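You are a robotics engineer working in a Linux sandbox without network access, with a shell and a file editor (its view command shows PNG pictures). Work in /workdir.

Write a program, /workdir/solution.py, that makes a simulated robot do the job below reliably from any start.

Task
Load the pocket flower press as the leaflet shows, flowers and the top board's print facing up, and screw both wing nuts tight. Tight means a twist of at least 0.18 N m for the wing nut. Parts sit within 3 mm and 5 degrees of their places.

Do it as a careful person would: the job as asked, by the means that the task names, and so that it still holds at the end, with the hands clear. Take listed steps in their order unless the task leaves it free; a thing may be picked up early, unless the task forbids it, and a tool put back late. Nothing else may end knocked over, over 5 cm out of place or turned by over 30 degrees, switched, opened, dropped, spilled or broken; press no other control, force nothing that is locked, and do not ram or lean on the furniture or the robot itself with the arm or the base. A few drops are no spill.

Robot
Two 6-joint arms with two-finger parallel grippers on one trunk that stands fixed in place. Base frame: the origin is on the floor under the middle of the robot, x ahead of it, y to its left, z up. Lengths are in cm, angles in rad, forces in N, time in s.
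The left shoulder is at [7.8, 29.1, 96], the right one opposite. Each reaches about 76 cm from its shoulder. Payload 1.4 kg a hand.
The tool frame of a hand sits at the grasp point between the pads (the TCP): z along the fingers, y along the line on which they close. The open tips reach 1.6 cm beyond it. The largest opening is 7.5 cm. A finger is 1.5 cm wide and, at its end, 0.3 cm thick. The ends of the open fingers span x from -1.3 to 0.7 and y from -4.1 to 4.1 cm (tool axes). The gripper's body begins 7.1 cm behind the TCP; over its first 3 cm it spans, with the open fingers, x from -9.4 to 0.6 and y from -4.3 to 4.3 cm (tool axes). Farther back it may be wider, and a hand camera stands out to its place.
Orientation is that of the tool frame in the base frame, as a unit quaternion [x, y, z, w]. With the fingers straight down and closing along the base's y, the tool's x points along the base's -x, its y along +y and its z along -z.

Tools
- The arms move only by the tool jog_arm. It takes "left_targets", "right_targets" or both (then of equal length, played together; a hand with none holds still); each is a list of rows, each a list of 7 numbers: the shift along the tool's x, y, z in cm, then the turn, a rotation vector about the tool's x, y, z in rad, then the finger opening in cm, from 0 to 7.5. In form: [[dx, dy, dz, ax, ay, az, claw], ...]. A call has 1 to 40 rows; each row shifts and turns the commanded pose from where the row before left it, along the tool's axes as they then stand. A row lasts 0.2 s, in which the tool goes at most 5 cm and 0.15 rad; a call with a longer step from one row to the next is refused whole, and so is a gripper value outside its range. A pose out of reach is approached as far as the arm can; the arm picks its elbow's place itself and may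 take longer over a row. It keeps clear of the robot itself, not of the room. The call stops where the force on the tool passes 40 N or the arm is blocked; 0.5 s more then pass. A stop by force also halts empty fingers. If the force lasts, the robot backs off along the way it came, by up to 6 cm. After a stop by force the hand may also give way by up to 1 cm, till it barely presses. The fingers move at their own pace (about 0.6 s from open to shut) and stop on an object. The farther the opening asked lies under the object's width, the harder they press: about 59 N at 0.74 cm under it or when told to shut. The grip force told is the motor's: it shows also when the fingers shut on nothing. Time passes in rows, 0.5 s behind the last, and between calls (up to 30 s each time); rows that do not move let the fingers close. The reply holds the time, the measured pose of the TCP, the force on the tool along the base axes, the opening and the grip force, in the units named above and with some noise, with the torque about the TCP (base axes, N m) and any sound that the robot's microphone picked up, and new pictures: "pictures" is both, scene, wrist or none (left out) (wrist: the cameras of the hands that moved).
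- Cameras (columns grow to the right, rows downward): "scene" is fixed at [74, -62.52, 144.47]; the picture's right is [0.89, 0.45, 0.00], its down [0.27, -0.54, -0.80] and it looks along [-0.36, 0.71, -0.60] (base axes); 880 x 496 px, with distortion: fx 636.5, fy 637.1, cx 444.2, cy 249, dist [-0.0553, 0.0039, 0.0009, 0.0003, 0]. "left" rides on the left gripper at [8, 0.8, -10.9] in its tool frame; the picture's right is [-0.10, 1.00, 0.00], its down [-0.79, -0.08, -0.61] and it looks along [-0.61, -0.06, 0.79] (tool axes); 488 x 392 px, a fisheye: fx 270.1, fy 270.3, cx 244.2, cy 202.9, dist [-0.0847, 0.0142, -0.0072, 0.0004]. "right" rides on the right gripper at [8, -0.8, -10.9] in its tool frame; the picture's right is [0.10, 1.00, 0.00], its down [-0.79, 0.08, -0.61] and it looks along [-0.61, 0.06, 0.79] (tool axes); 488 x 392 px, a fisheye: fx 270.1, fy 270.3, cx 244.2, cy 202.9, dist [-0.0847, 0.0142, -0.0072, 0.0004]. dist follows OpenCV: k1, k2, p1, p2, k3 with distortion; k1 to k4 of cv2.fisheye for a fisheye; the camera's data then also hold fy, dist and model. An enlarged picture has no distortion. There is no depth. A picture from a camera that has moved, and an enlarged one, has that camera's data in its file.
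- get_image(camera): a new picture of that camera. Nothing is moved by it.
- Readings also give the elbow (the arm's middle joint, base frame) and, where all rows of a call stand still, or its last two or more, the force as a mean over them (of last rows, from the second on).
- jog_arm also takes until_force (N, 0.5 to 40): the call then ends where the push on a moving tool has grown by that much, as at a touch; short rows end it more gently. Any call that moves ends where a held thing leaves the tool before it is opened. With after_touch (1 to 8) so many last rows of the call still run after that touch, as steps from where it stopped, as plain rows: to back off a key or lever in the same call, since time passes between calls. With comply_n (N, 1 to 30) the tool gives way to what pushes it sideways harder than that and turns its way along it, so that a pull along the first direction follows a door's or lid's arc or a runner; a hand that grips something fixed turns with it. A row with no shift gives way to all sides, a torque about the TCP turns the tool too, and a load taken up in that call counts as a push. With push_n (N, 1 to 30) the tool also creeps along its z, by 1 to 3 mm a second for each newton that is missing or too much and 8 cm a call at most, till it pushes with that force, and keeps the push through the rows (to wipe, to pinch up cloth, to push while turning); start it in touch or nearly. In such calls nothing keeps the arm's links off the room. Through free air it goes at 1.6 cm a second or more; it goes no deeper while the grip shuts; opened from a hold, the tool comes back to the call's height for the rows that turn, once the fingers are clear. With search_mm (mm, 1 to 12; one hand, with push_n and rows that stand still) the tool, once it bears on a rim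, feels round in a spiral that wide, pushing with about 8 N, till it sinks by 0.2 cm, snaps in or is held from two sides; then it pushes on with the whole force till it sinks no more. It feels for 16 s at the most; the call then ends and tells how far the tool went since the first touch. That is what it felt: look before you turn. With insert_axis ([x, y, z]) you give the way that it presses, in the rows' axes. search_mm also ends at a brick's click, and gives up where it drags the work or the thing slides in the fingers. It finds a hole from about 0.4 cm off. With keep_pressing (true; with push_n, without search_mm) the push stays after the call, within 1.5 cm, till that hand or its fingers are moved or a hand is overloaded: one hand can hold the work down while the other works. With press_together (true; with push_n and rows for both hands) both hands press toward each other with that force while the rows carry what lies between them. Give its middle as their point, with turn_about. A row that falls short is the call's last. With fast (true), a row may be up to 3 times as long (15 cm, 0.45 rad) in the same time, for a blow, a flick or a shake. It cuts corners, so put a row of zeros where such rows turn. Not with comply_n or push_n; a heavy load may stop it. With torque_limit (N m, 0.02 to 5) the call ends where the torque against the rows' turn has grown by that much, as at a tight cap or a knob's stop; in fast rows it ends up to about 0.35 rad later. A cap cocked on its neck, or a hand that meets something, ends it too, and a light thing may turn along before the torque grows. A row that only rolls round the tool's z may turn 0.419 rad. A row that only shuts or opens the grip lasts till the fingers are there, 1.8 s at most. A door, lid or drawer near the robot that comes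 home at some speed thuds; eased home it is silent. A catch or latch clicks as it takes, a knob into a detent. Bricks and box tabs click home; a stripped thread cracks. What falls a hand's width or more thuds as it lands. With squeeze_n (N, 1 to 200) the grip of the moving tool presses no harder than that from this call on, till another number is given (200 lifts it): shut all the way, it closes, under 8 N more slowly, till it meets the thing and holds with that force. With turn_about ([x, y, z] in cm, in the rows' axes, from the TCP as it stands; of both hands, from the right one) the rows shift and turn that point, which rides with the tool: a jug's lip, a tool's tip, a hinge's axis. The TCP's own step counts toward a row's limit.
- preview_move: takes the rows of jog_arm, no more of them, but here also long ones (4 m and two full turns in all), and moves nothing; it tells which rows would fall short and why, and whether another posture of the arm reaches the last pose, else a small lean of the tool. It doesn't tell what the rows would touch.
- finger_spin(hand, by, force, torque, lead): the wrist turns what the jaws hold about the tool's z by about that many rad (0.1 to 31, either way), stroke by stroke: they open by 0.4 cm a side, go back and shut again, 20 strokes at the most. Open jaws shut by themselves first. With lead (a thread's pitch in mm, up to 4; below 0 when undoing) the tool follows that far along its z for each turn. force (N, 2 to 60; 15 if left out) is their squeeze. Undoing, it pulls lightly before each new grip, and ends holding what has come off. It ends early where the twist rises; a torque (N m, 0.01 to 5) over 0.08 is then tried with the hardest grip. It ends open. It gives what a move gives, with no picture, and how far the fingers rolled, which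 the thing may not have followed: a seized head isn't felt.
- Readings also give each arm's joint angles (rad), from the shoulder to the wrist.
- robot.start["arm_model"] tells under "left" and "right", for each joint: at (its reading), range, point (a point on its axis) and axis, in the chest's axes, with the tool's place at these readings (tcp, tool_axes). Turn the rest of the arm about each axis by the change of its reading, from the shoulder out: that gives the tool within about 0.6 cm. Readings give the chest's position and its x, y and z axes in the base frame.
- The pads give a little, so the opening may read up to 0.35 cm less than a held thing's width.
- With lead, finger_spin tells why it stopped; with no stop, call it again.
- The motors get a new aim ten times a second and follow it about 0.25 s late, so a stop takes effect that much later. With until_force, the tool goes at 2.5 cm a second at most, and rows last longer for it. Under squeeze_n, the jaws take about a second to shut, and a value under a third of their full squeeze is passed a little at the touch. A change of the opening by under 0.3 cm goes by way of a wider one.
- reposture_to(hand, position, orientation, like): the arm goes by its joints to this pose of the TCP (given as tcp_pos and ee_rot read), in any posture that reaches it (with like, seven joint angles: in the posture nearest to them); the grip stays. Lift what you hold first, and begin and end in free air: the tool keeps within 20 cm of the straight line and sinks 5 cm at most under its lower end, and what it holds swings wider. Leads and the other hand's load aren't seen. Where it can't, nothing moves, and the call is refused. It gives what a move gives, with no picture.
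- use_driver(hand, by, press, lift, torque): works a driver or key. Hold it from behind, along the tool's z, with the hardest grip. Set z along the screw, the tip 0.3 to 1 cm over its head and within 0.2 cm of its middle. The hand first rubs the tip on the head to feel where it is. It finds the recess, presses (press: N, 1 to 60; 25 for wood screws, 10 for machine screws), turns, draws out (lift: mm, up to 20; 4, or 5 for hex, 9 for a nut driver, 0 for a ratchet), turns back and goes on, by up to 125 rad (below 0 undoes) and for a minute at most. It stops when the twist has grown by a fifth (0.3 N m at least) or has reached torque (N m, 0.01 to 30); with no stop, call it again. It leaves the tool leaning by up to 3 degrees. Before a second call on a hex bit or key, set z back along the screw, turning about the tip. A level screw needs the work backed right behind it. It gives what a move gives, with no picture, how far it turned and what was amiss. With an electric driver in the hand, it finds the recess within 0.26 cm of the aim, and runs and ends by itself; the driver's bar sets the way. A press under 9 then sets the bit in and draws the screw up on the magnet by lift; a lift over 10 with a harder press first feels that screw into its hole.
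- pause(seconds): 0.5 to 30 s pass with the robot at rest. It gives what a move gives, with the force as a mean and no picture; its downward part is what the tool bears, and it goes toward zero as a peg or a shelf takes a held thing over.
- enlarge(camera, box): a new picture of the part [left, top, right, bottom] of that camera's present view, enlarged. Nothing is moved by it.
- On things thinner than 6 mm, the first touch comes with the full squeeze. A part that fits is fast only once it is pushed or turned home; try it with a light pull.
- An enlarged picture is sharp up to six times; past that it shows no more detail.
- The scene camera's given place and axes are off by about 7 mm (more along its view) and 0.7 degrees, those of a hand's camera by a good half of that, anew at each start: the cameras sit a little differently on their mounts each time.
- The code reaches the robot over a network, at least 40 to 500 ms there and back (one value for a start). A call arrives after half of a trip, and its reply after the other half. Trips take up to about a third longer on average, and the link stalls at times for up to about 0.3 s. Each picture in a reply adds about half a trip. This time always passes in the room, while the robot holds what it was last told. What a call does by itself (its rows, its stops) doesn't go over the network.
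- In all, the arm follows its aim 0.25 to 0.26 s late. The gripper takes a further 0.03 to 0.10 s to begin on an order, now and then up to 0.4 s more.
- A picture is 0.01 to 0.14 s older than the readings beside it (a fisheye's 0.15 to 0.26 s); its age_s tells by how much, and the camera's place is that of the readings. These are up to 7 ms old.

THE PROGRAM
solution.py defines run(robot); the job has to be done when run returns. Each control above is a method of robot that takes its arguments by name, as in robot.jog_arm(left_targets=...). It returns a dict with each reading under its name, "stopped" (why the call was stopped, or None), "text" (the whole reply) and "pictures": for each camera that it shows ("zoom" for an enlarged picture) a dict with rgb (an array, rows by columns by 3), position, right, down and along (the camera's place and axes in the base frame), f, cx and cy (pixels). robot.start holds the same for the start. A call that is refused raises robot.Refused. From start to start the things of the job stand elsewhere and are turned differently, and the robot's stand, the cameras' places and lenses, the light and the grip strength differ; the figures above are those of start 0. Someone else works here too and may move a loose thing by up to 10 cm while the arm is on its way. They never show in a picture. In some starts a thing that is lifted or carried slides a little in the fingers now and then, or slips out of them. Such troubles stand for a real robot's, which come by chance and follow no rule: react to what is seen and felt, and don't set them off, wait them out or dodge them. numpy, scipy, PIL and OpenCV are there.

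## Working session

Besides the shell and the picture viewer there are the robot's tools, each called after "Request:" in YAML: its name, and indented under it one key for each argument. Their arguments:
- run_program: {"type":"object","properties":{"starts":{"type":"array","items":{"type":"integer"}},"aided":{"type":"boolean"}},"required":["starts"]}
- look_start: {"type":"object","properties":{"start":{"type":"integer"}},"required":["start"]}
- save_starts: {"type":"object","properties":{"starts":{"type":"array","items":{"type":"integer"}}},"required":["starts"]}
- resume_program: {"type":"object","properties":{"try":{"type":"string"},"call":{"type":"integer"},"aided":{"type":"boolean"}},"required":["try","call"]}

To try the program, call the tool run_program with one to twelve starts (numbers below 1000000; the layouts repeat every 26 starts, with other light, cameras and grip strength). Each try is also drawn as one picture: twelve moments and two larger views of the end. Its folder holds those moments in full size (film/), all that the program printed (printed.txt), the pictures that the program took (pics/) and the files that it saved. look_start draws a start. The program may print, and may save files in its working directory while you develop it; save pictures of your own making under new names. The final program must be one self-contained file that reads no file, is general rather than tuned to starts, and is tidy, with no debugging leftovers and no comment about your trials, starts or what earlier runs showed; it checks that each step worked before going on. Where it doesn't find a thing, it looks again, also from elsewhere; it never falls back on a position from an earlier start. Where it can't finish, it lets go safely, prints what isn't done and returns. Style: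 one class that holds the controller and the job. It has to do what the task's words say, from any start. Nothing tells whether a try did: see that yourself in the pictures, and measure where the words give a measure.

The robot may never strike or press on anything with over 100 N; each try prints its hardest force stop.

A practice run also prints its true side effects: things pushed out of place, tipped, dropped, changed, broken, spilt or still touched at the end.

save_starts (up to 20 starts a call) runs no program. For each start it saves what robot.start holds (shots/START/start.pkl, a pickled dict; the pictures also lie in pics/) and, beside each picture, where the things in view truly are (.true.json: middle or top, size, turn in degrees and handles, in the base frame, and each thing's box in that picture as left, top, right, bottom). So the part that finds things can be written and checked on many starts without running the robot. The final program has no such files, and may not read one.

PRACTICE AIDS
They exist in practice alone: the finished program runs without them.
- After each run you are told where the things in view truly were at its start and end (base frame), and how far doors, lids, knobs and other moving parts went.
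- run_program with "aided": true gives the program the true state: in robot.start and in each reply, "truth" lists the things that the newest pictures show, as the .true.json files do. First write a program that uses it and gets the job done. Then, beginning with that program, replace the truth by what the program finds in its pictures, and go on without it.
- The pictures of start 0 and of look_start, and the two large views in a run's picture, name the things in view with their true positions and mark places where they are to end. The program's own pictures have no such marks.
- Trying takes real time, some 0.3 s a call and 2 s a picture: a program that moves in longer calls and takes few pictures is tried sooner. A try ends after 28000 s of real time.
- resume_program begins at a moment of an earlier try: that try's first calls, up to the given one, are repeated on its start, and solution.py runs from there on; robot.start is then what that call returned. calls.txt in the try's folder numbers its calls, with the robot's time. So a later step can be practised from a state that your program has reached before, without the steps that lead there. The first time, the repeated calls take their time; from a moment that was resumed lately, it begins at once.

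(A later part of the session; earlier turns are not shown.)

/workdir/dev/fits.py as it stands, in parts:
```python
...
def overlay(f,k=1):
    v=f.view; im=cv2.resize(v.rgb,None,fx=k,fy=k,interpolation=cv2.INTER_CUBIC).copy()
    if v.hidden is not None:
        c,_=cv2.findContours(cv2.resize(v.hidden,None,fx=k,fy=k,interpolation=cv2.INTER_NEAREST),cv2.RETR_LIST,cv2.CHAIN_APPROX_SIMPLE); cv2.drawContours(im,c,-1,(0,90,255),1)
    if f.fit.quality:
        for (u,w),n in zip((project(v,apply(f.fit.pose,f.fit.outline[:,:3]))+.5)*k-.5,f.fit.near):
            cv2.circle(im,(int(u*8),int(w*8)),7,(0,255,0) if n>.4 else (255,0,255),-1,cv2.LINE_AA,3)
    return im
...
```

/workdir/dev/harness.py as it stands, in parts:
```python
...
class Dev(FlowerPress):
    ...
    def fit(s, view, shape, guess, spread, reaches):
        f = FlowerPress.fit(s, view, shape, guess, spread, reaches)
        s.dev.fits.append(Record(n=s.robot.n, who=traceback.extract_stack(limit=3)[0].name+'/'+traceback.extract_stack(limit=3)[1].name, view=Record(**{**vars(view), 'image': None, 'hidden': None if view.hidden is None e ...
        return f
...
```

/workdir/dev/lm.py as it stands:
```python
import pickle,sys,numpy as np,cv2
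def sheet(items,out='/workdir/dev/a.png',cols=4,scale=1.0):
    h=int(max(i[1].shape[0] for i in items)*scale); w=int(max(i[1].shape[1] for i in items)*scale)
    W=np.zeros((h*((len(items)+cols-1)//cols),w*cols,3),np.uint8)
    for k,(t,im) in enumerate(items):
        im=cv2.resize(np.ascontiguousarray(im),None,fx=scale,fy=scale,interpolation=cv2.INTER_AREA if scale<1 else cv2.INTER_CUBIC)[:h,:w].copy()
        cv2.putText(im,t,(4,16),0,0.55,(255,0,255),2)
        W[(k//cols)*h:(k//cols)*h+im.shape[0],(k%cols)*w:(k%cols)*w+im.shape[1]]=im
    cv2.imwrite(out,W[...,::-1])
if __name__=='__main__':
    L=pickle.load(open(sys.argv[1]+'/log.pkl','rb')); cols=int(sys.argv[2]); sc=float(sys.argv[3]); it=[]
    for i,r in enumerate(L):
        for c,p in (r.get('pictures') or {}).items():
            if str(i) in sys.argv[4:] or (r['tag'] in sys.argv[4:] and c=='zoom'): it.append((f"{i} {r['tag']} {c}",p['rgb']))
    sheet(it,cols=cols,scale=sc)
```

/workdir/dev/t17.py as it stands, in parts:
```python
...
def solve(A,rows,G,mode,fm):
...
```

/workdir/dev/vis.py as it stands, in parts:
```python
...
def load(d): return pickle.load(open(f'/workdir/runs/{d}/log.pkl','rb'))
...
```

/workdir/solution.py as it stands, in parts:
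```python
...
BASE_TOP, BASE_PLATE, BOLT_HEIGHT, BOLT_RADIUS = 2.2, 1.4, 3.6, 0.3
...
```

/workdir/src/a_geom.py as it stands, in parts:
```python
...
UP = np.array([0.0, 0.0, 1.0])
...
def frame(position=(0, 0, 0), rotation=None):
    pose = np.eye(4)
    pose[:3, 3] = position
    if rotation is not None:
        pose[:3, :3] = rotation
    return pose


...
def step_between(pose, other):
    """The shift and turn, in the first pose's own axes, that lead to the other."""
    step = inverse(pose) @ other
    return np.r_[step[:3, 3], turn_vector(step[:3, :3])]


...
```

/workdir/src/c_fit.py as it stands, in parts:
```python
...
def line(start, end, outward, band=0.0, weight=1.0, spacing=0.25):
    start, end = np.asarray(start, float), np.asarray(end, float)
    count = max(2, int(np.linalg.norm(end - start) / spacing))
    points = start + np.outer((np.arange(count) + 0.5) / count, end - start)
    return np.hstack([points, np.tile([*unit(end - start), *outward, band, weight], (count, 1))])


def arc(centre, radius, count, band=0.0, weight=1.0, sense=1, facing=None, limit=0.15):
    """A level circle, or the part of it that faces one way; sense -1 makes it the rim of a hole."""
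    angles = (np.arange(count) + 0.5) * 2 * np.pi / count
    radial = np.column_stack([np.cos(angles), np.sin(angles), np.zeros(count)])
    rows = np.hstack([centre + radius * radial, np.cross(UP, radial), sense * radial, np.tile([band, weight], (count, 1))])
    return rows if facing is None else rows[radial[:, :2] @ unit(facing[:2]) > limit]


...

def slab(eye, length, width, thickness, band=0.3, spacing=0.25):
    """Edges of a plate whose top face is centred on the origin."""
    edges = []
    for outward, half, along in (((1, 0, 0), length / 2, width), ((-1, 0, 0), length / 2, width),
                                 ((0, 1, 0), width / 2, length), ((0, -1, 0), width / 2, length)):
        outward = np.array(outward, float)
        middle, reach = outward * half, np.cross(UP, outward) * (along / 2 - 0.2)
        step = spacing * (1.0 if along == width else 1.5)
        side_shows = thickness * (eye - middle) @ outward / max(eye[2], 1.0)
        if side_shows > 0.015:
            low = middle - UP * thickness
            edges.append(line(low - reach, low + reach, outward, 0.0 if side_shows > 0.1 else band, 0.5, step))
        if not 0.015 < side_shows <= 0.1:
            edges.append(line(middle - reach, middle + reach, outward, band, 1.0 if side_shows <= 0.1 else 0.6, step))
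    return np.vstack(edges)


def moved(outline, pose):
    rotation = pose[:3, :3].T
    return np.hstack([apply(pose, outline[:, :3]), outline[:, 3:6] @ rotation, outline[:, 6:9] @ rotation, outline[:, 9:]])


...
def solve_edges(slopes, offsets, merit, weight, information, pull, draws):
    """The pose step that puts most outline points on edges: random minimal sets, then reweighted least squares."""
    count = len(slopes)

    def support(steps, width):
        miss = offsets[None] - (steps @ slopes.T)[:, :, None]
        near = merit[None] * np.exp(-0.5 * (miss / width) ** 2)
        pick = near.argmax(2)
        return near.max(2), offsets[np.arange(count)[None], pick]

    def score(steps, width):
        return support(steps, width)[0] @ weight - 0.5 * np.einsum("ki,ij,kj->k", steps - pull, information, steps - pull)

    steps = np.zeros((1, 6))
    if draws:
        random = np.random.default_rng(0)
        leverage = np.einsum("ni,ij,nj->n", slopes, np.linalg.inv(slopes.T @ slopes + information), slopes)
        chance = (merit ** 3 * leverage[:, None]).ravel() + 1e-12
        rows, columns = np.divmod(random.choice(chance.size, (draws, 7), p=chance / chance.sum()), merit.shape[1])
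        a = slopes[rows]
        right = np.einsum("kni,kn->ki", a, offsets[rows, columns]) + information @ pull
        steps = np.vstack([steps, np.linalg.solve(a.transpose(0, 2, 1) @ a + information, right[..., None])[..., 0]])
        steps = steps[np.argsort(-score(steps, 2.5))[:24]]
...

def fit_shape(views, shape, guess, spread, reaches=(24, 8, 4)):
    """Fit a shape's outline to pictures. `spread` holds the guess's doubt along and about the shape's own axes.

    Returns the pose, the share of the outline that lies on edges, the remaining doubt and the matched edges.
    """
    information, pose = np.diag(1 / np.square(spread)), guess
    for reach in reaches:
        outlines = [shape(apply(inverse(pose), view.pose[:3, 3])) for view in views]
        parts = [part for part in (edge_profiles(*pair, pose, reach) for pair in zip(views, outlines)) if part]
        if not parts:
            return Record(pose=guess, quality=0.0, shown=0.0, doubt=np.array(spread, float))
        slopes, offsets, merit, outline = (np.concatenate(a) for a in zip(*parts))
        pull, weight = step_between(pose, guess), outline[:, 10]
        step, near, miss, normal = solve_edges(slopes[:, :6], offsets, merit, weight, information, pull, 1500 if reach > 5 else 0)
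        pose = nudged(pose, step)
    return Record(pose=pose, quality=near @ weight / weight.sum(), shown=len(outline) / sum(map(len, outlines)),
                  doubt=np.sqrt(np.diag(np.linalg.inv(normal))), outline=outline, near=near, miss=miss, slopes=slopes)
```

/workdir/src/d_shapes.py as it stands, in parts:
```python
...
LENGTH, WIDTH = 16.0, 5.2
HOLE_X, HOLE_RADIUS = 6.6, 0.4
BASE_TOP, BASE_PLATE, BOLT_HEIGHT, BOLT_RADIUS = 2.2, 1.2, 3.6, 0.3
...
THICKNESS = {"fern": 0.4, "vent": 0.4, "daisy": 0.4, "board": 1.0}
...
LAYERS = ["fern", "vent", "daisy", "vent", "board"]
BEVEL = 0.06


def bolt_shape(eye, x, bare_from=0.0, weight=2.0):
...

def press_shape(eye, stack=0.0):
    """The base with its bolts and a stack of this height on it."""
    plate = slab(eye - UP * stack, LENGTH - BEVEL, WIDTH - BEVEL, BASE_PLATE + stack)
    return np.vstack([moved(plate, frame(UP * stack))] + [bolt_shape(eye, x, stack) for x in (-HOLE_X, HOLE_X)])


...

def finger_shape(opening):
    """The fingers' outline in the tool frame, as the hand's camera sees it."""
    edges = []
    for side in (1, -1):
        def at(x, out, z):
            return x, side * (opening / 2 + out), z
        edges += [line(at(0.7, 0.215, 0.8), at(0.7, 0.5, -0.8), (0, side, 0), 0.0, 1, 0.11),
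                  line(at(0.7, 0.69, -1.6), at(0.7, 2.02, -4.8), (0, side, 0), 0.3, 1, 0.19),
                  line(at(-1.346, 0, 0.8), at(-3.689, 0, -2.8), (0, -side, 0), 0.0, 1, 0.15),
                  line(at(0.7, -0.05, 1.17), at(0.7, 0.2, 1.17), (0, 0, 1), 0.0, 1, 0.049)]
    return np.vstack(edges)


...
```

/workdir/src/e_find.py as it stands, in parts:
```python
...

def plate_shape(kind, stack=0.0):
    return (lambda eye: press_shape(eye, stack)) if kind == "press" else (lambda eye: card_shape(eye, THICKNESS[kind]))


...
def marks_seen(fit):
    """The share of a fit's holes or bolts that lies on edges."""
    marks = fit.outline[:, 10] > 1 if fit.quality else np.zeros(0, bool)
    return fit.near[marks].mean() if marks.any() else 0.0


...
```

View /workdir/dev/a.png

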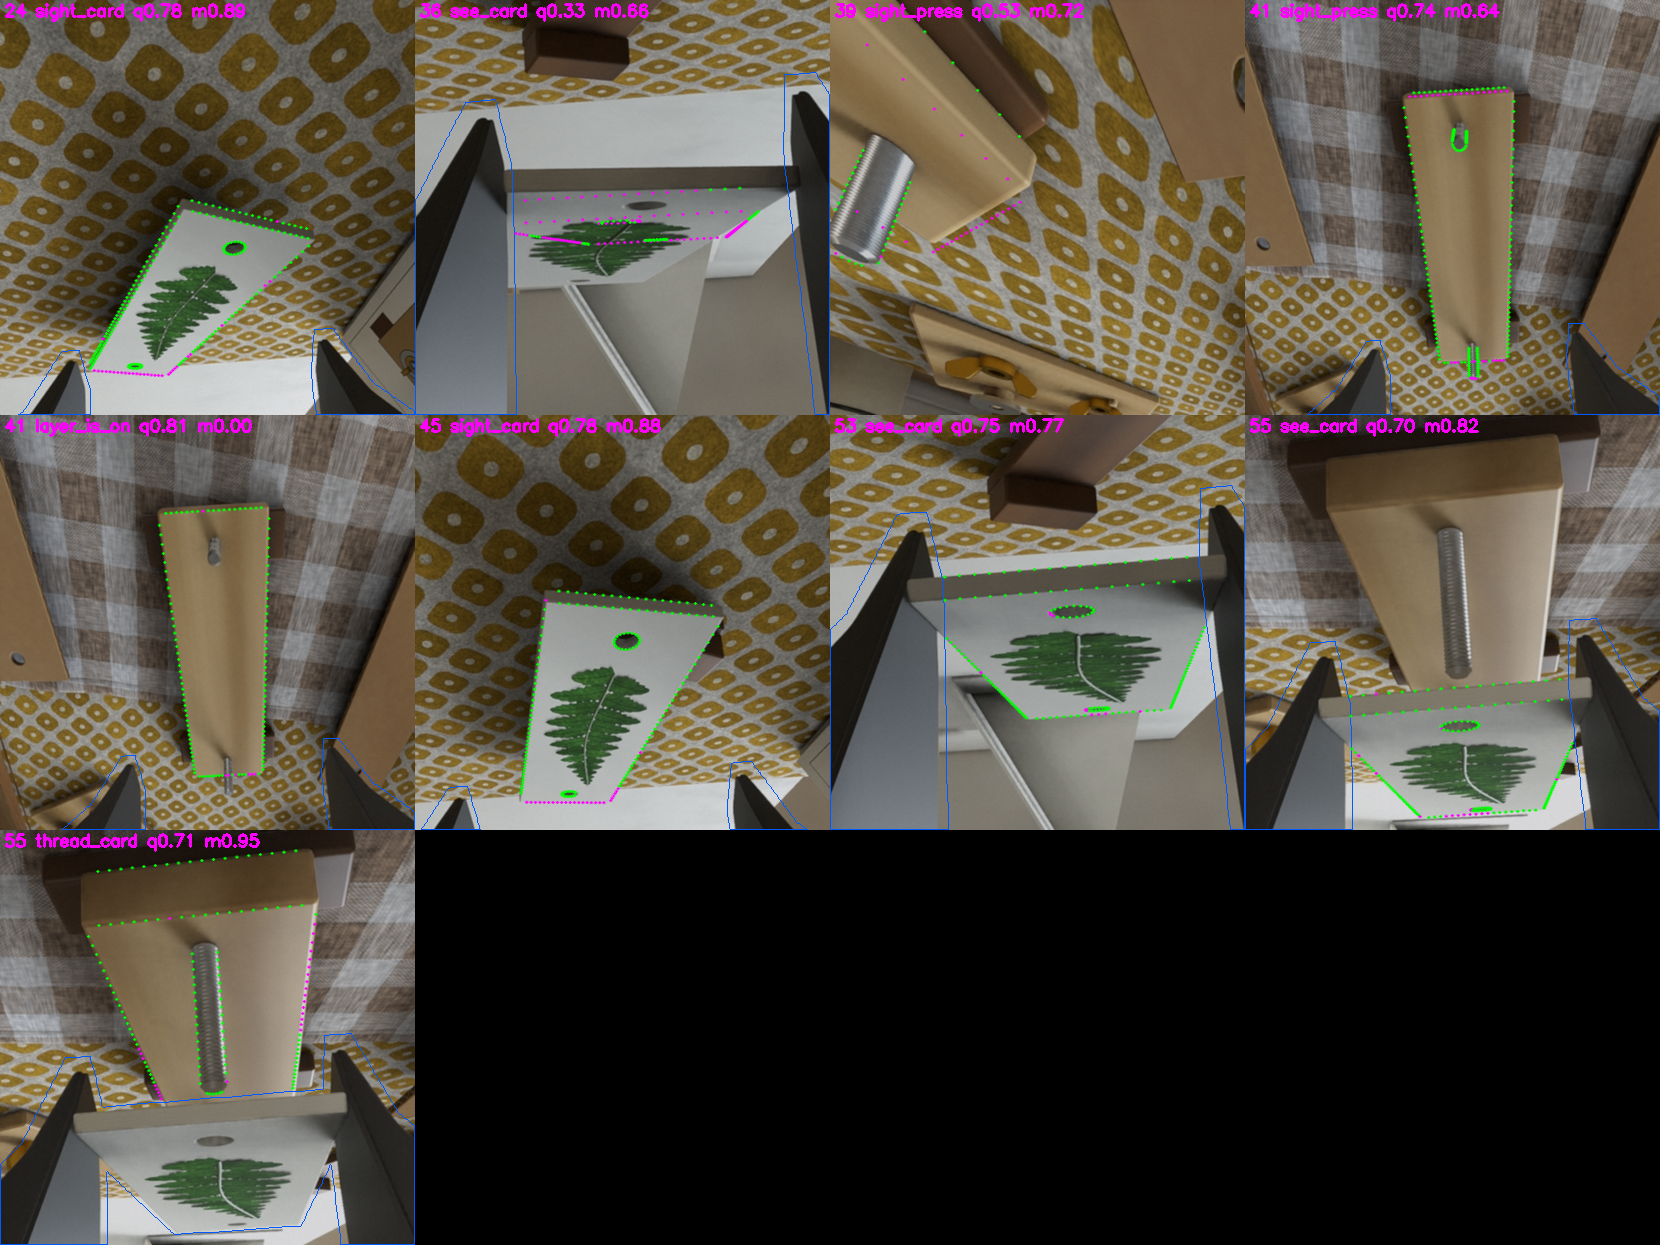

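```bash
cd /workdir; python - <<'E'
p='src/c_fit.py'; s=open(p).read()
a=s.index("def slab("); b=s.index("def moved(")
s=s[:a]+'''def slab(eye, length, width, thickness, bevel=0.04, band=0.3, spacing=0.25):
    """Edges of a plate whose top face is centred on the origin."""
    edges = []
    for outward, half, along in (((1, 0, 0), length / 2, width), ((-1, 0, 0), length / 2, width),
                                 ((0, 1, 0), width / 2, length), ((0, -1, 0), width / 2, length)):
        outward = np.array(outward, float)
        middle, reach = outward * (half - 0.3 * bevel), np.cross(UP, outward) * (along / 2 - 0.2)
        step = spacing * (1.0 if along < 8 else 1.5)
        side_shows = thickness * (eye - middle) @ outward / max(eye[2], 1.0)
        if side_shows > 0.015:
            low = middle - UP * thickness
            edges.append(line(low - reach, low + reach, outward, 0.0 if side_shows > 0.1 else band, 0.7, step))
        if side_shows > 0.1:
            edges.append(line(middle - 0.5 * bevel * outward - reach, middle - 0.5 * bevel * outward + reach, outward, band, 0.5, step))
        elif side_shows <= 0.015:
            edges.append(line(middle - reach, middle + reach, outward, band, 1.0, step))
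    return np.vstack(edges)


def unhidden(outline, eye, low, high):
    """The outline without the points that a box hides."""
    way = eye - outline[:, :3]
    crossings = (np.array([low, high])[:, None] - outline[:, :3]) / np.where(np.abs(way) < 1e-6, 1e-6, way)
    return outline[np.maximum(crossings.min(0).max(1), 0.0) >= crossings.max(0).min(1)]


'''+s[b:]
a=s.index("    steps = np.zeros((1, 6))\n"); b=s.index("def fit_shape(")
s=s[:a]+'''    def refined(steps):
        for width in (2.5, 2.0, 1.5, 1.2, 1.0, 0.8, 0.8):
            near, target = support(steps, width)
            weighted = (near * weight)[:, :, None] * slopes[None]
            normal = weighted.transpose(0, 2, 1) @ slopes + information
            steps = np.linalg.solve(normal, (np.einsum("kni,kn->ki", weighted, target) + information @ pull)[..., None])[..., 0]
        best = np.argmax(score(steps, 1.0))
        near, target = support(steps[best:best + 1], 1.2)
        return steps[best], near[0], target[0] - slopes @ steps[best], normal[best]

    def drawn(size, chance, step, held):
        """The best steps that meet `size` random edges each, otherwise held near `step`."""
        rows, columns = np.divmod(random.choice(chance.size, (draws, size), p=chance.ravel() / chance.sum()), merit.shape[1])
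        a = slopes[rows]
        right = np.einsum("kni,kn->ki", a, offsets[rows, columns]) + information @ pull + held @ step
        steps = np.linalg.solve(a.transpose(0, 2, 1) @ a + information + held, right[..., None])[..., 0]
        return np.vstack([step, steps[np.argsort(-score(steps, 2.0))[:20]]])

    if not draws:
        return refined(np.zeros((1, 6)))
    random = np.random.default_rng(0)
    leverage = np.einsum("ni,ij,nj->n", slopes, np.linalg.inv(slopes.T @ slopes + information), slopes)
    chance = merit ** 3 * leverage[:, None] + 1e-12
    step, near, miss, normal = refined(drawn(7, chance, np.zeros(6), np.zeros((6, 6))))
    for size, hold in ((2, 0.01), (4, 0.002)):
        unmet = np.abs(offsets - (slopes @ step)[:, None]) > 2
        step, near, miss, normal = refined(drawn(size, chance * (0.1 + unmet), step, hold * normal))
    return step, near, miss, normal


'''+s[b:]
s=s.replace("1500 if reach > 5 else 0","700 if reach > 5 else 0")
s=s.replace('"""The pose step that puts most outline points on edges: random minimal sets, then reweighted least squares."""','"""The pose step that puts most outline points on edges: random small sets, then reweighted least squares."""')
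open(p,'w').write(s)

p='src/d_shapes.py'; s=open(p).read()
a=s.index("def press_shape("); b=s.index("def finger_shape(")
s=s[:a]+'''def press_shape(eye, top=np.eye(4), lid=True):
    """The base with its feet and bolts, and a stack on it whose top face lies at `top`."""
    stack = top[2, 3]
    plate = slab(eye - UP * stack, LENGTH, WIDTH, BASE_PLATE + stack, WOOD_BEVEL if stack < 0.1 or stack > 2 else CARD_BEVEL)
    upper = plate[:, 2] > -0.1
    feet = np.vstack([moved(slab(eye - foot, 2.0, 7.2, BASE_TOP - BASE_PLATE, 0.1, 0.2), frame(foot))
                      for foot in (np.array([x, 0.0, -BASE_PLATE]) for x in (-HOLE_X, HOLE_X))])
    feet = unhidden(feet, eye, (-8.15, -2.75, -BASE_PLATE - 0.1), (8.15, 2.75, stack)) * np.r_[np.ones(10), 0.7]
    return np.vstack([moved(plate[upper & lid], top), moved(plate[~upper], frame(UP * stack)), feet]
                     + [bolt_shape(eye, x, stack) for x in (-HOLE_X, HOLE_X)])


def card_shape(eye, thickness=0.4):
    holes = [arc(np.array([x, 0.0, 0.0]), HOLE_RADIUS, 20, 0, 1.5, sense=-1) for x in (-HOLE_X, HOLE_X)]
    return np.vstack([slab(eye, LENGTH, WIDTH, thickness, WOOD_BEVEL if thickness > 0.5 else CARD_BEVEL), *holes])


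'''+s[b:]
s=s.replace("BEVEL = 0.06\n","WOOD_BEVEL, CARD_BEVEL = 0.11, 0.05\n")
open(p,'w').write(s)

p='src/e_find.py'; s=open(p).read()
s=s.replace('''def plate_shape(kind, stack=0.0):
    return (lambda eye: press_shape(eye, stack)) if kind == "press" else (lambda eye: card_shape(eye, THICKNESS[kind]))''','''def plate_shape(kind):
    return press_shape if kind == "press" else (lambda eye: card_shape(eye, THICKNESS[kind]))''')
open(p,'w').write(s)
E
cd dev; cat > t26.py <<'E'
from vis import *
from fits import overlay
it=[]
for run,sel in (('011_start12',(22,27,68,73,71)),('011_start2',(54,69,71,76)),('011_start19',(36,41,55))):
    L=load(run); done=set()
    for f in L['fits']:
        who=f.who.split('/')[1]
        if f.n in sel and (f.n,who) not in done and who!='layer_is_on':
            done.add((f.n,who)); v=f.view; v.image=v.rgb.astype(np.float32)+12; v.hidden=v.hidden.astype(np.float32)
            stack=0.4 if run=='011_start2' else 0
            shape=(lambda e:press_shape(e,frame(UP*stack))) if who in('sight_press','thread_card') else card_shape
            t=time.time(); q=f.fit.quality; old=f.fit.pose; f.fit=fit_shape([v],shape,f.guess,f.spread,f.reaches)
            print(run,f.n,who,'q %.2f -> %.2f m %.2f'%(q,f.fit.quality,marks_seen(f.fit)),step_between(f.guess,f.fit.pose)*[10,10,10,57,57,57],'%.2fs'%(time.time()-t))
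            if who!='see_card' or f.n in(36,71): it.append(('%d %s'%(f.n,who),overlay(f,0.85)))
sheet(it,cols=4)
E
python t26.py
```

```text
011_start12 22 sight_card q 0.65 -> 0.64 m 0.51 [ 3.78 -0.75  2.85 -0.32 -0.73  0.44] 0.13sTraceback (most recent call last):
  File "/workdir/dev/t26.py", line 14, in <module>
    if who!='see_card' or f.n in(36,71): it.append(('%d %s'%(f.n,who),overlay(f,0.85)))
                                                                      ~~~~~~~^^^^^^^^
  File "/workdir/dev/fits.py", line 6, in overlay
    c,_=cv2.findContours(cv2.resize(v.hidden,None,fx=k,fy=k,interpolation=cv2.INTER_NEAREST),cv2.RETR_LIST,cv2.CHAIN_APPROX_SIMPLE); cv2.drawContours(im,c,-1,(0,90,255),1)
        ~~~~~~~~~~~~~~~~^^^^^^^^^^^^^^^^^^^^^^^^^^^^^^^^^^^^^^^^^^^^^^^^^^^^^^^^^^^^^^^^^^^^^^^^^^^^^^^^^^^^^^^^^^^^^^^^^^^^^^^^^^^
cv2.error: OpenCV(4.12.0) /io/opencv/modules/imgproc/src/contours_new.cpp:332: error: (-2:Unspecified error) in function 'static std::shared_ptr<ContourScanner_> ContourScanner_::create(cv::ContourDataStorage<cv::Point_<int>, 1024, 0>::storage_t&, cv::ContourDataStorage<signed char, 1024, 0>::storage_t&, cv::Mat, int, int, cv::Point)'
> Modes other than RETR_FLOODFILL and RETR_CCOMP support only CV_8UC1 images (expected: 'img.type() == CV_8UC1'), where
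>     'img.type()' is 5 (CV_32FC1)
> must be equal to
>     'CV_8UC1' is 0 (CV_8UC1)
```

View /workdir/dev/a.png

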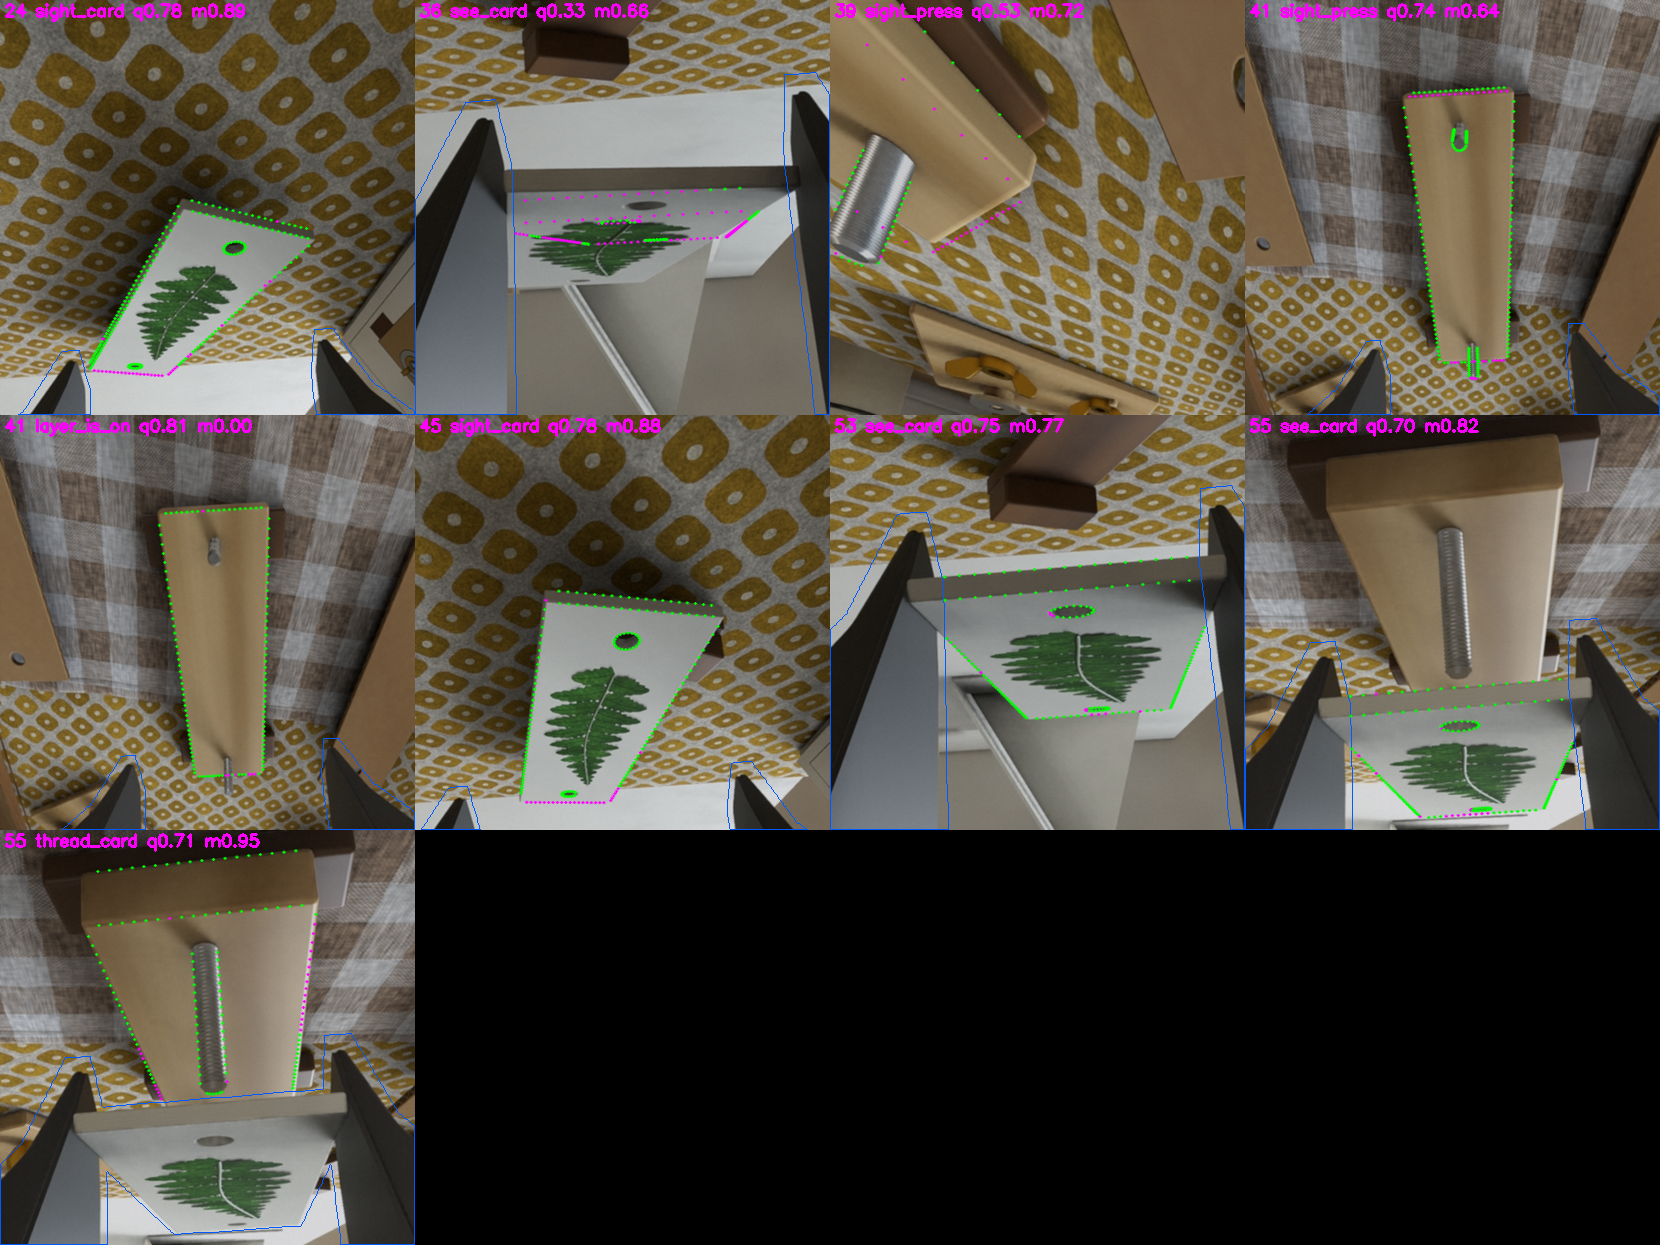

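```bash
cd /workdir/dev; sed -i 's/cv2.findContours(cv2.resize(v.hidden,/cv2.findContours(cv2.resize(v.hidden.astype(np.uint8),/' fits.py; python t26.py; python - <<'E'
from vis import *
L=load('011_start12')
for f in L['fits']:
    if f.n in(22,27):
        v=f.view; v.image=v.rgb.astype(np.float32)+12; v.hidden=v.hidden.astype(np.float32); print(f.guess[:3,3])
        for sp,re in (([.5,.4,.5,.025,.025,.04],(24,8,4)),([.5,.4,.5,.025,.025,.04],(40,16,6,4)),([.8,.5,.5,.025,.025,.04],(24,16,8,4))):
            g=fit_shape([v],card_shape,f.guess,sp,re); print(f.n,round(g.quality,2),round(marks_seen(g),2),step_between(f.guess,g.pose)*[10,10,10,57,57,57])
E
```

```text
011_start12 22 sight_card q 0.65 -> 0.64 m 0.51 [ 3.78 -0.75  2.85 -0.32 -0.73  0.44] 0.14s
011_start12 27 sight_card q 0.67 -> 0.65 m 0.50 [ 4.89 -2.04  2.09 -0.24 -0.76  0.28] 0.12s
011_start12 68 see_card q 0.76 -> 0.76 m 0.72 [ 0.19 -0.06 -0.23 -0.01  0.07 -0.03] 0.11s
011_start12 68 thread_card q 0.69 -> 0.58 m 0.30 [ 1.49 -0.78 -0.98 -0.01 -0.06  0.26] 0.16s
011_start12 71 sight_press q 0.77 -> 0.73 m 0.74 [ 0.99  0.57  0.49 -0.1  -0.16  0.23] 0.09s
011_start12 73 see_card q 0.84 -> 0.85 m 0.91 [ 0.47  0.01  2.65  0.03 -2.21  0.01] 0.09s
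011_start12 73 thread_card q 0.69 -> 0.59 m 0.47 [ 0.23 -1.03 -1.08 -0.01 -0.06  0.19] 0.15s
011_start2 54 sight_press q 0.78 -> 0.75 m 0.81 [-0.33 -1.31  0.48 -0.67  0.11 -0.3 ] 0.10s
011_start2 69 sight_press q 0.74 -> 0.73 m 0.51 [ 2.79 -0.31  0.25 -0.11 -0.1  -0.05] 0.10s
011_start2 71 see_card q 0.54 -> 0.80 m 0.83 [ 0.32  0.03 -5.72  0.4   6.06  0.07] 0.11s
011_start2 71 thread_card q 0.55 -> 0.58 m 0.00 [-1.22  0.46  0.21  0.01 -0.   -0.04] 0.05s
011_start2 76 see_card q 0.77 -> 0.78 m 0.80 [-0.52  0.1  -1.19 -0.54  1.73  0.12] 0.11s
011_start2 76 thread_card q 0.53 -> 0.55 m 0.00 [-0.79  0.95  0.28 -0.01 -0.01  0.01] 0.06s
011_start19 36 see_card q 0.31 -> 0.32 m 0.45 [ 7.37  0.6  -0.11  3.   -0.57 -1.23] 0.11s
011_start19 41 sight_press q 0.74 -> 0.75 m 0.84 [-0.28 -2.01 -0.16 -0.11  0.17 -0.31] 0.08s
011_start19 55 see_card q 0.70 -> 0.70 m 0.82 [-1.33  0.04  0.22  0.09  0.1  -0.14] 0.10s
011_start19 55 thread_card q 0.71 -> 0.57 m 0.25 [ 0.18  1.18 -0.52  0.07  0.13  0.5 ] 0.12s
[ 65.37 -14.51  78.1 ]
22 0.64 0.51 [ 3.78 -0.74  2.85 -0.38 -0.73  0.44]
22 0.84 0.94 [ 9.14 -0.76  2.41 -0.4   0.09  0.39]
22 0.84 0.94 [ 9.17 -0.76  2.39 -0.41  0.09  0.39]
[ 65.27 -14.34  78.18]
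27 0.65 0.5 [ 4.91 -2.03  2.08 -0.3  -0.77  0.28]
27 0.86 0.93 [10.02 -2.05  1.66 -0.46  0.08  0.2 ]
27 0.86 0.93 [10.05 -2.05  1.65 -0.46  0.08  0.2 ]
```

View /workdir/dev/a.png

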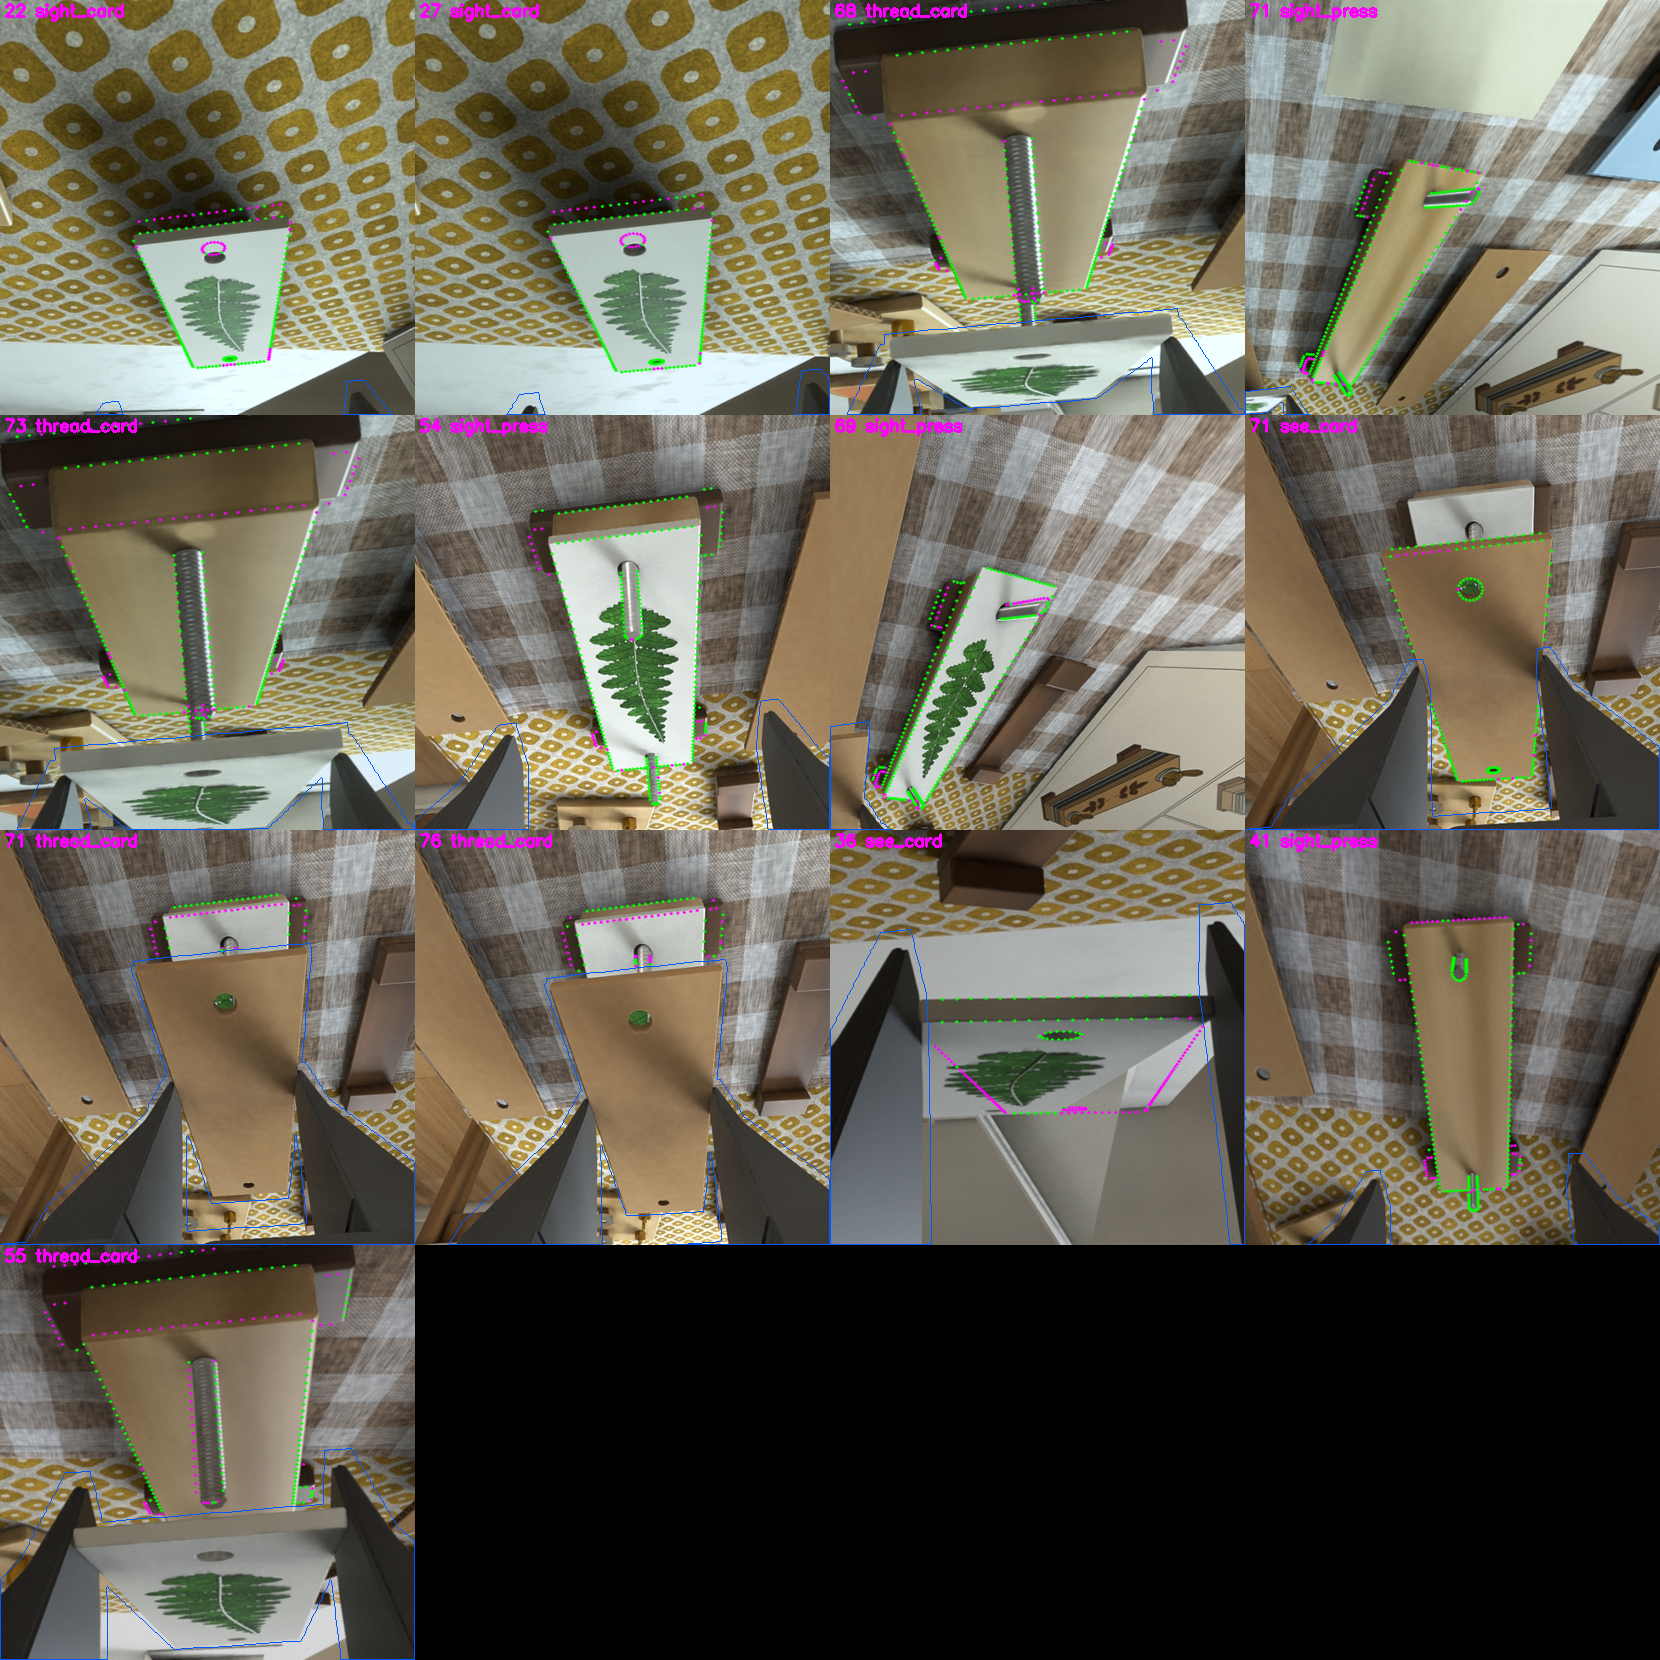

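```bash
cd /workdir/dev; cat > t27.py <<'E'
from vis import *
from fits import overlay
it=[]
for run,n in (('011_start12',73),('011_start19',55)):
    f=[f for f in load(run)['fits'] if f.n==n and f.who.endswith('thread_card')][0]
    v=f.view; v.image=v.rgb.astype(np.float32)+12; v.hidden=v.hidden.astype(np.float32)
    v.rgb=(255*(v.rgb/255.)**0.6).astype(np.uint8)
    for sp in (f.spread,[.3,.3,.3,.03,.03,.03]):
        f.fit=fit_shape([v],press_shape,f.guess,sp,f.reaches); print(f.fit.quality,step_between(f.guess,f.fit.pose)*[10,10,10,57,57,57])
        it.append((str(n),overlay(f,1.8)[:620]))
sheet(it,cols=2)
E
python t27.py
```

```text
0.5908301652425618 [ 0.23 -1.03 -1.08 -0.01 -0.06  0.19]
0.6760672338429192 [ 1.8  -1.48 -2.1  -0.51 -0.54 -0.06]
0.5749020759106243 [ 0.18  1.18 -0.52  0.07  0.13  0.5 ]
0.6473679888656122 [ 0.64  1.37 -0.47 -0.29  1.07  0.17]
```

View /workdir/dev/a.png

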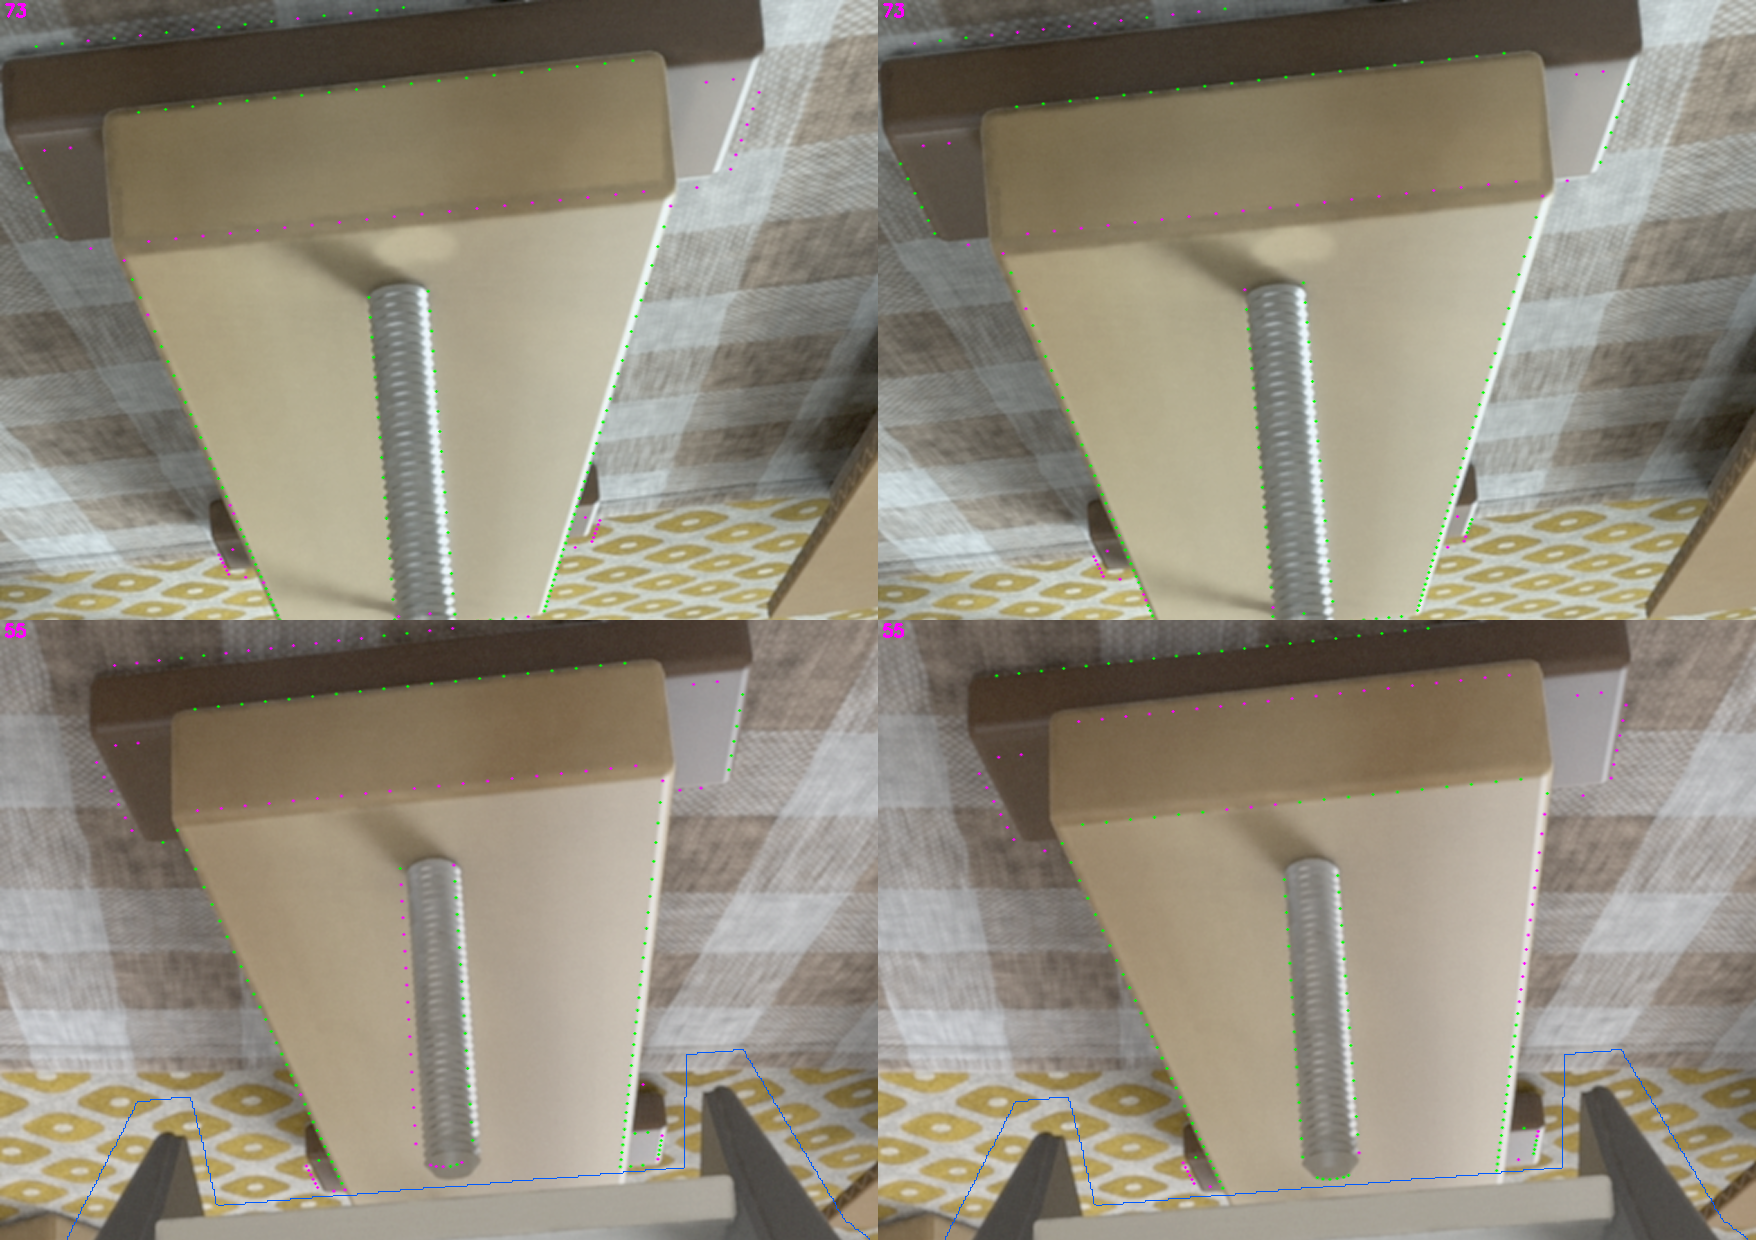

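```bash
cd /workdir; python - <<'E'
p='src/c_fit.py'; s=open(p).read()
a=s.index("def slab("); b=s.index("def unhidden(")
s=s[:a]+'''def slab(eye, length, width, thickness, bevel, band=0.3, spacing=0.25):
    """Edges of a bevelled plate whose top face is centred on the origin."""
    edges = []
    for outward, half, along in (((1, 0, 0), length / 2, width), ((-1, 0, 0), length / 2, width),
                                 ((0, 1, 0), width / 2, length), ((0, -1, 0), width / 2, length)):
        outward = np.array(outward, float)
        reach, slant = np.cross(UP, outward) * (along / 2 - 0.2), (eye @ outward - half) / max(eye[2], 1.0)
        crest, shoulder = outward * (half - bevel), outward * half - UP * bevel
        foot = crest - UP * thickness if slant > 1 else outward * half - UP * (thickness - bevel)
        if slant * thickness > 0.1:
            parts = [(foot, 0.0, 0.7), (crest, band, 0.5)]
        else:
            parts = [(foot if slant > 0 else shoulder if slant > -1 else crest, band, 1.0)]
        edges += [line(at - reach, at + reach, outward, plain, weight, spacing * (1.0 if along < 8 else 1.5)) for at, plain, weight in parts]
    return np.vstack(edges)


'''+s[b:]
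open(p,'w').write(s)
E
cd dev; cat > t28.py <<'E'
from vis import *
V=[]
for run in ('011_start12','011_start19','009_start2','011_start2'):
    L=load(run); seen={}
    for f in L['fits']:
        who=f.who.split('/')[1]
        lim={'011_start12':90,'011_start19':88,'009_start2':50,'011_start2':50}[run]
        if who in('sight_press','thread_card') and f.fit.quality>.6 and f.n<lim and f.fit.shown>.3: seen[f.view.rgb.sum()]=f
    V+=list(seen.values())
V=[f for f in V if f.n>21]+[f for f in V if f.n<=21][::3]
for f in V: v=f.view; v.image=v.rgb.astype(np.float32)+12; v.hidden=v.hidden.astype(np.float32)
print(len(V))
def shape(t,c,fl,fw,fx,cf,H):
    def sh(eye):
        global BOLT_HEIGHT; BOLT_HEIGHT=H
        plate=slab(eye,LENGTH,WIDTH,t,c)
        feet = np.vstack([moved(slab(eye - foot, fl, fw, BASE_TOP - t, cf, 0.2), frame(foot)) for foot in (np.array([x, 0.0, -t]) for x in (-fx, fx))])
        feet = unhidden(feet, eye, (-8.15, -2.75, -t - 0.1), (8.15, 2.75, 0)) * np.r_[np.ones(10), 0.7]
        return np.vstack([plate,feet]+[bolt_shape(eye,x) for x in(-HOLE_X,HOLE_X)])
    return sh
def ev(p): return np.mean([fit_shape([f.view],shape(*p),f.fit.pose,[.3,.3,.3,.02,.02,.02],(10,4)).quality for f in V])
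p=[1.3,.1,2,7.2,6.6,.1,3.6]
for rnd in range(2):
  for k,vals in ((0,(1.2,1.3,1.4)),(1,(.04,.07,.1,.13,.16)),(2,(1.8,2,2.2)),(3,(7.0,7.1,7.2)),(4,(6.5,6.6,6.7)),(5,(.05,.1,.15)),(6,(3.5,3.6,3.7)))[:7 if rnd==0 else 2]:
    r=[ev(p[:k]+[x]+p[k+1:]) for x in vals]; p[k]=vals[int(np.argmax(r))]; print(k,vals,np.round(r,3).tolist(),flush=True)
E
python t28.py
```

```text
20
0 (1.2, 1.3, 1.4) [0.717, 0.731, 0.751]
1 (0.04, 0.07, 0.1, 0.13, 0.16) [0.734, 0.745, 0.751, 0.751, 0.74]
2 (1.8, 2, 2.2) [0.751, 0.751, 0.758]
3 (7.0, 7.1, 7.2) [0.754, 0.753, 0.758]
4 (6.5, 6.6, 6.7) [0.744, 0.758, 0.746]
5 (0.05, 0.1, 0.15) [0.751, 0.758, 0.756]
6 (3.5, 3.6, 3.7) [0.758, 0.758, 0.758]
0 (1.2, 1.3, 1.4) [0.712, 0.732, 0.758]
1 (0.04, 0.07, 0.1, 0.13, 0.16) [0.739, 0.753, 0.758, 0.753, 0.739]
```

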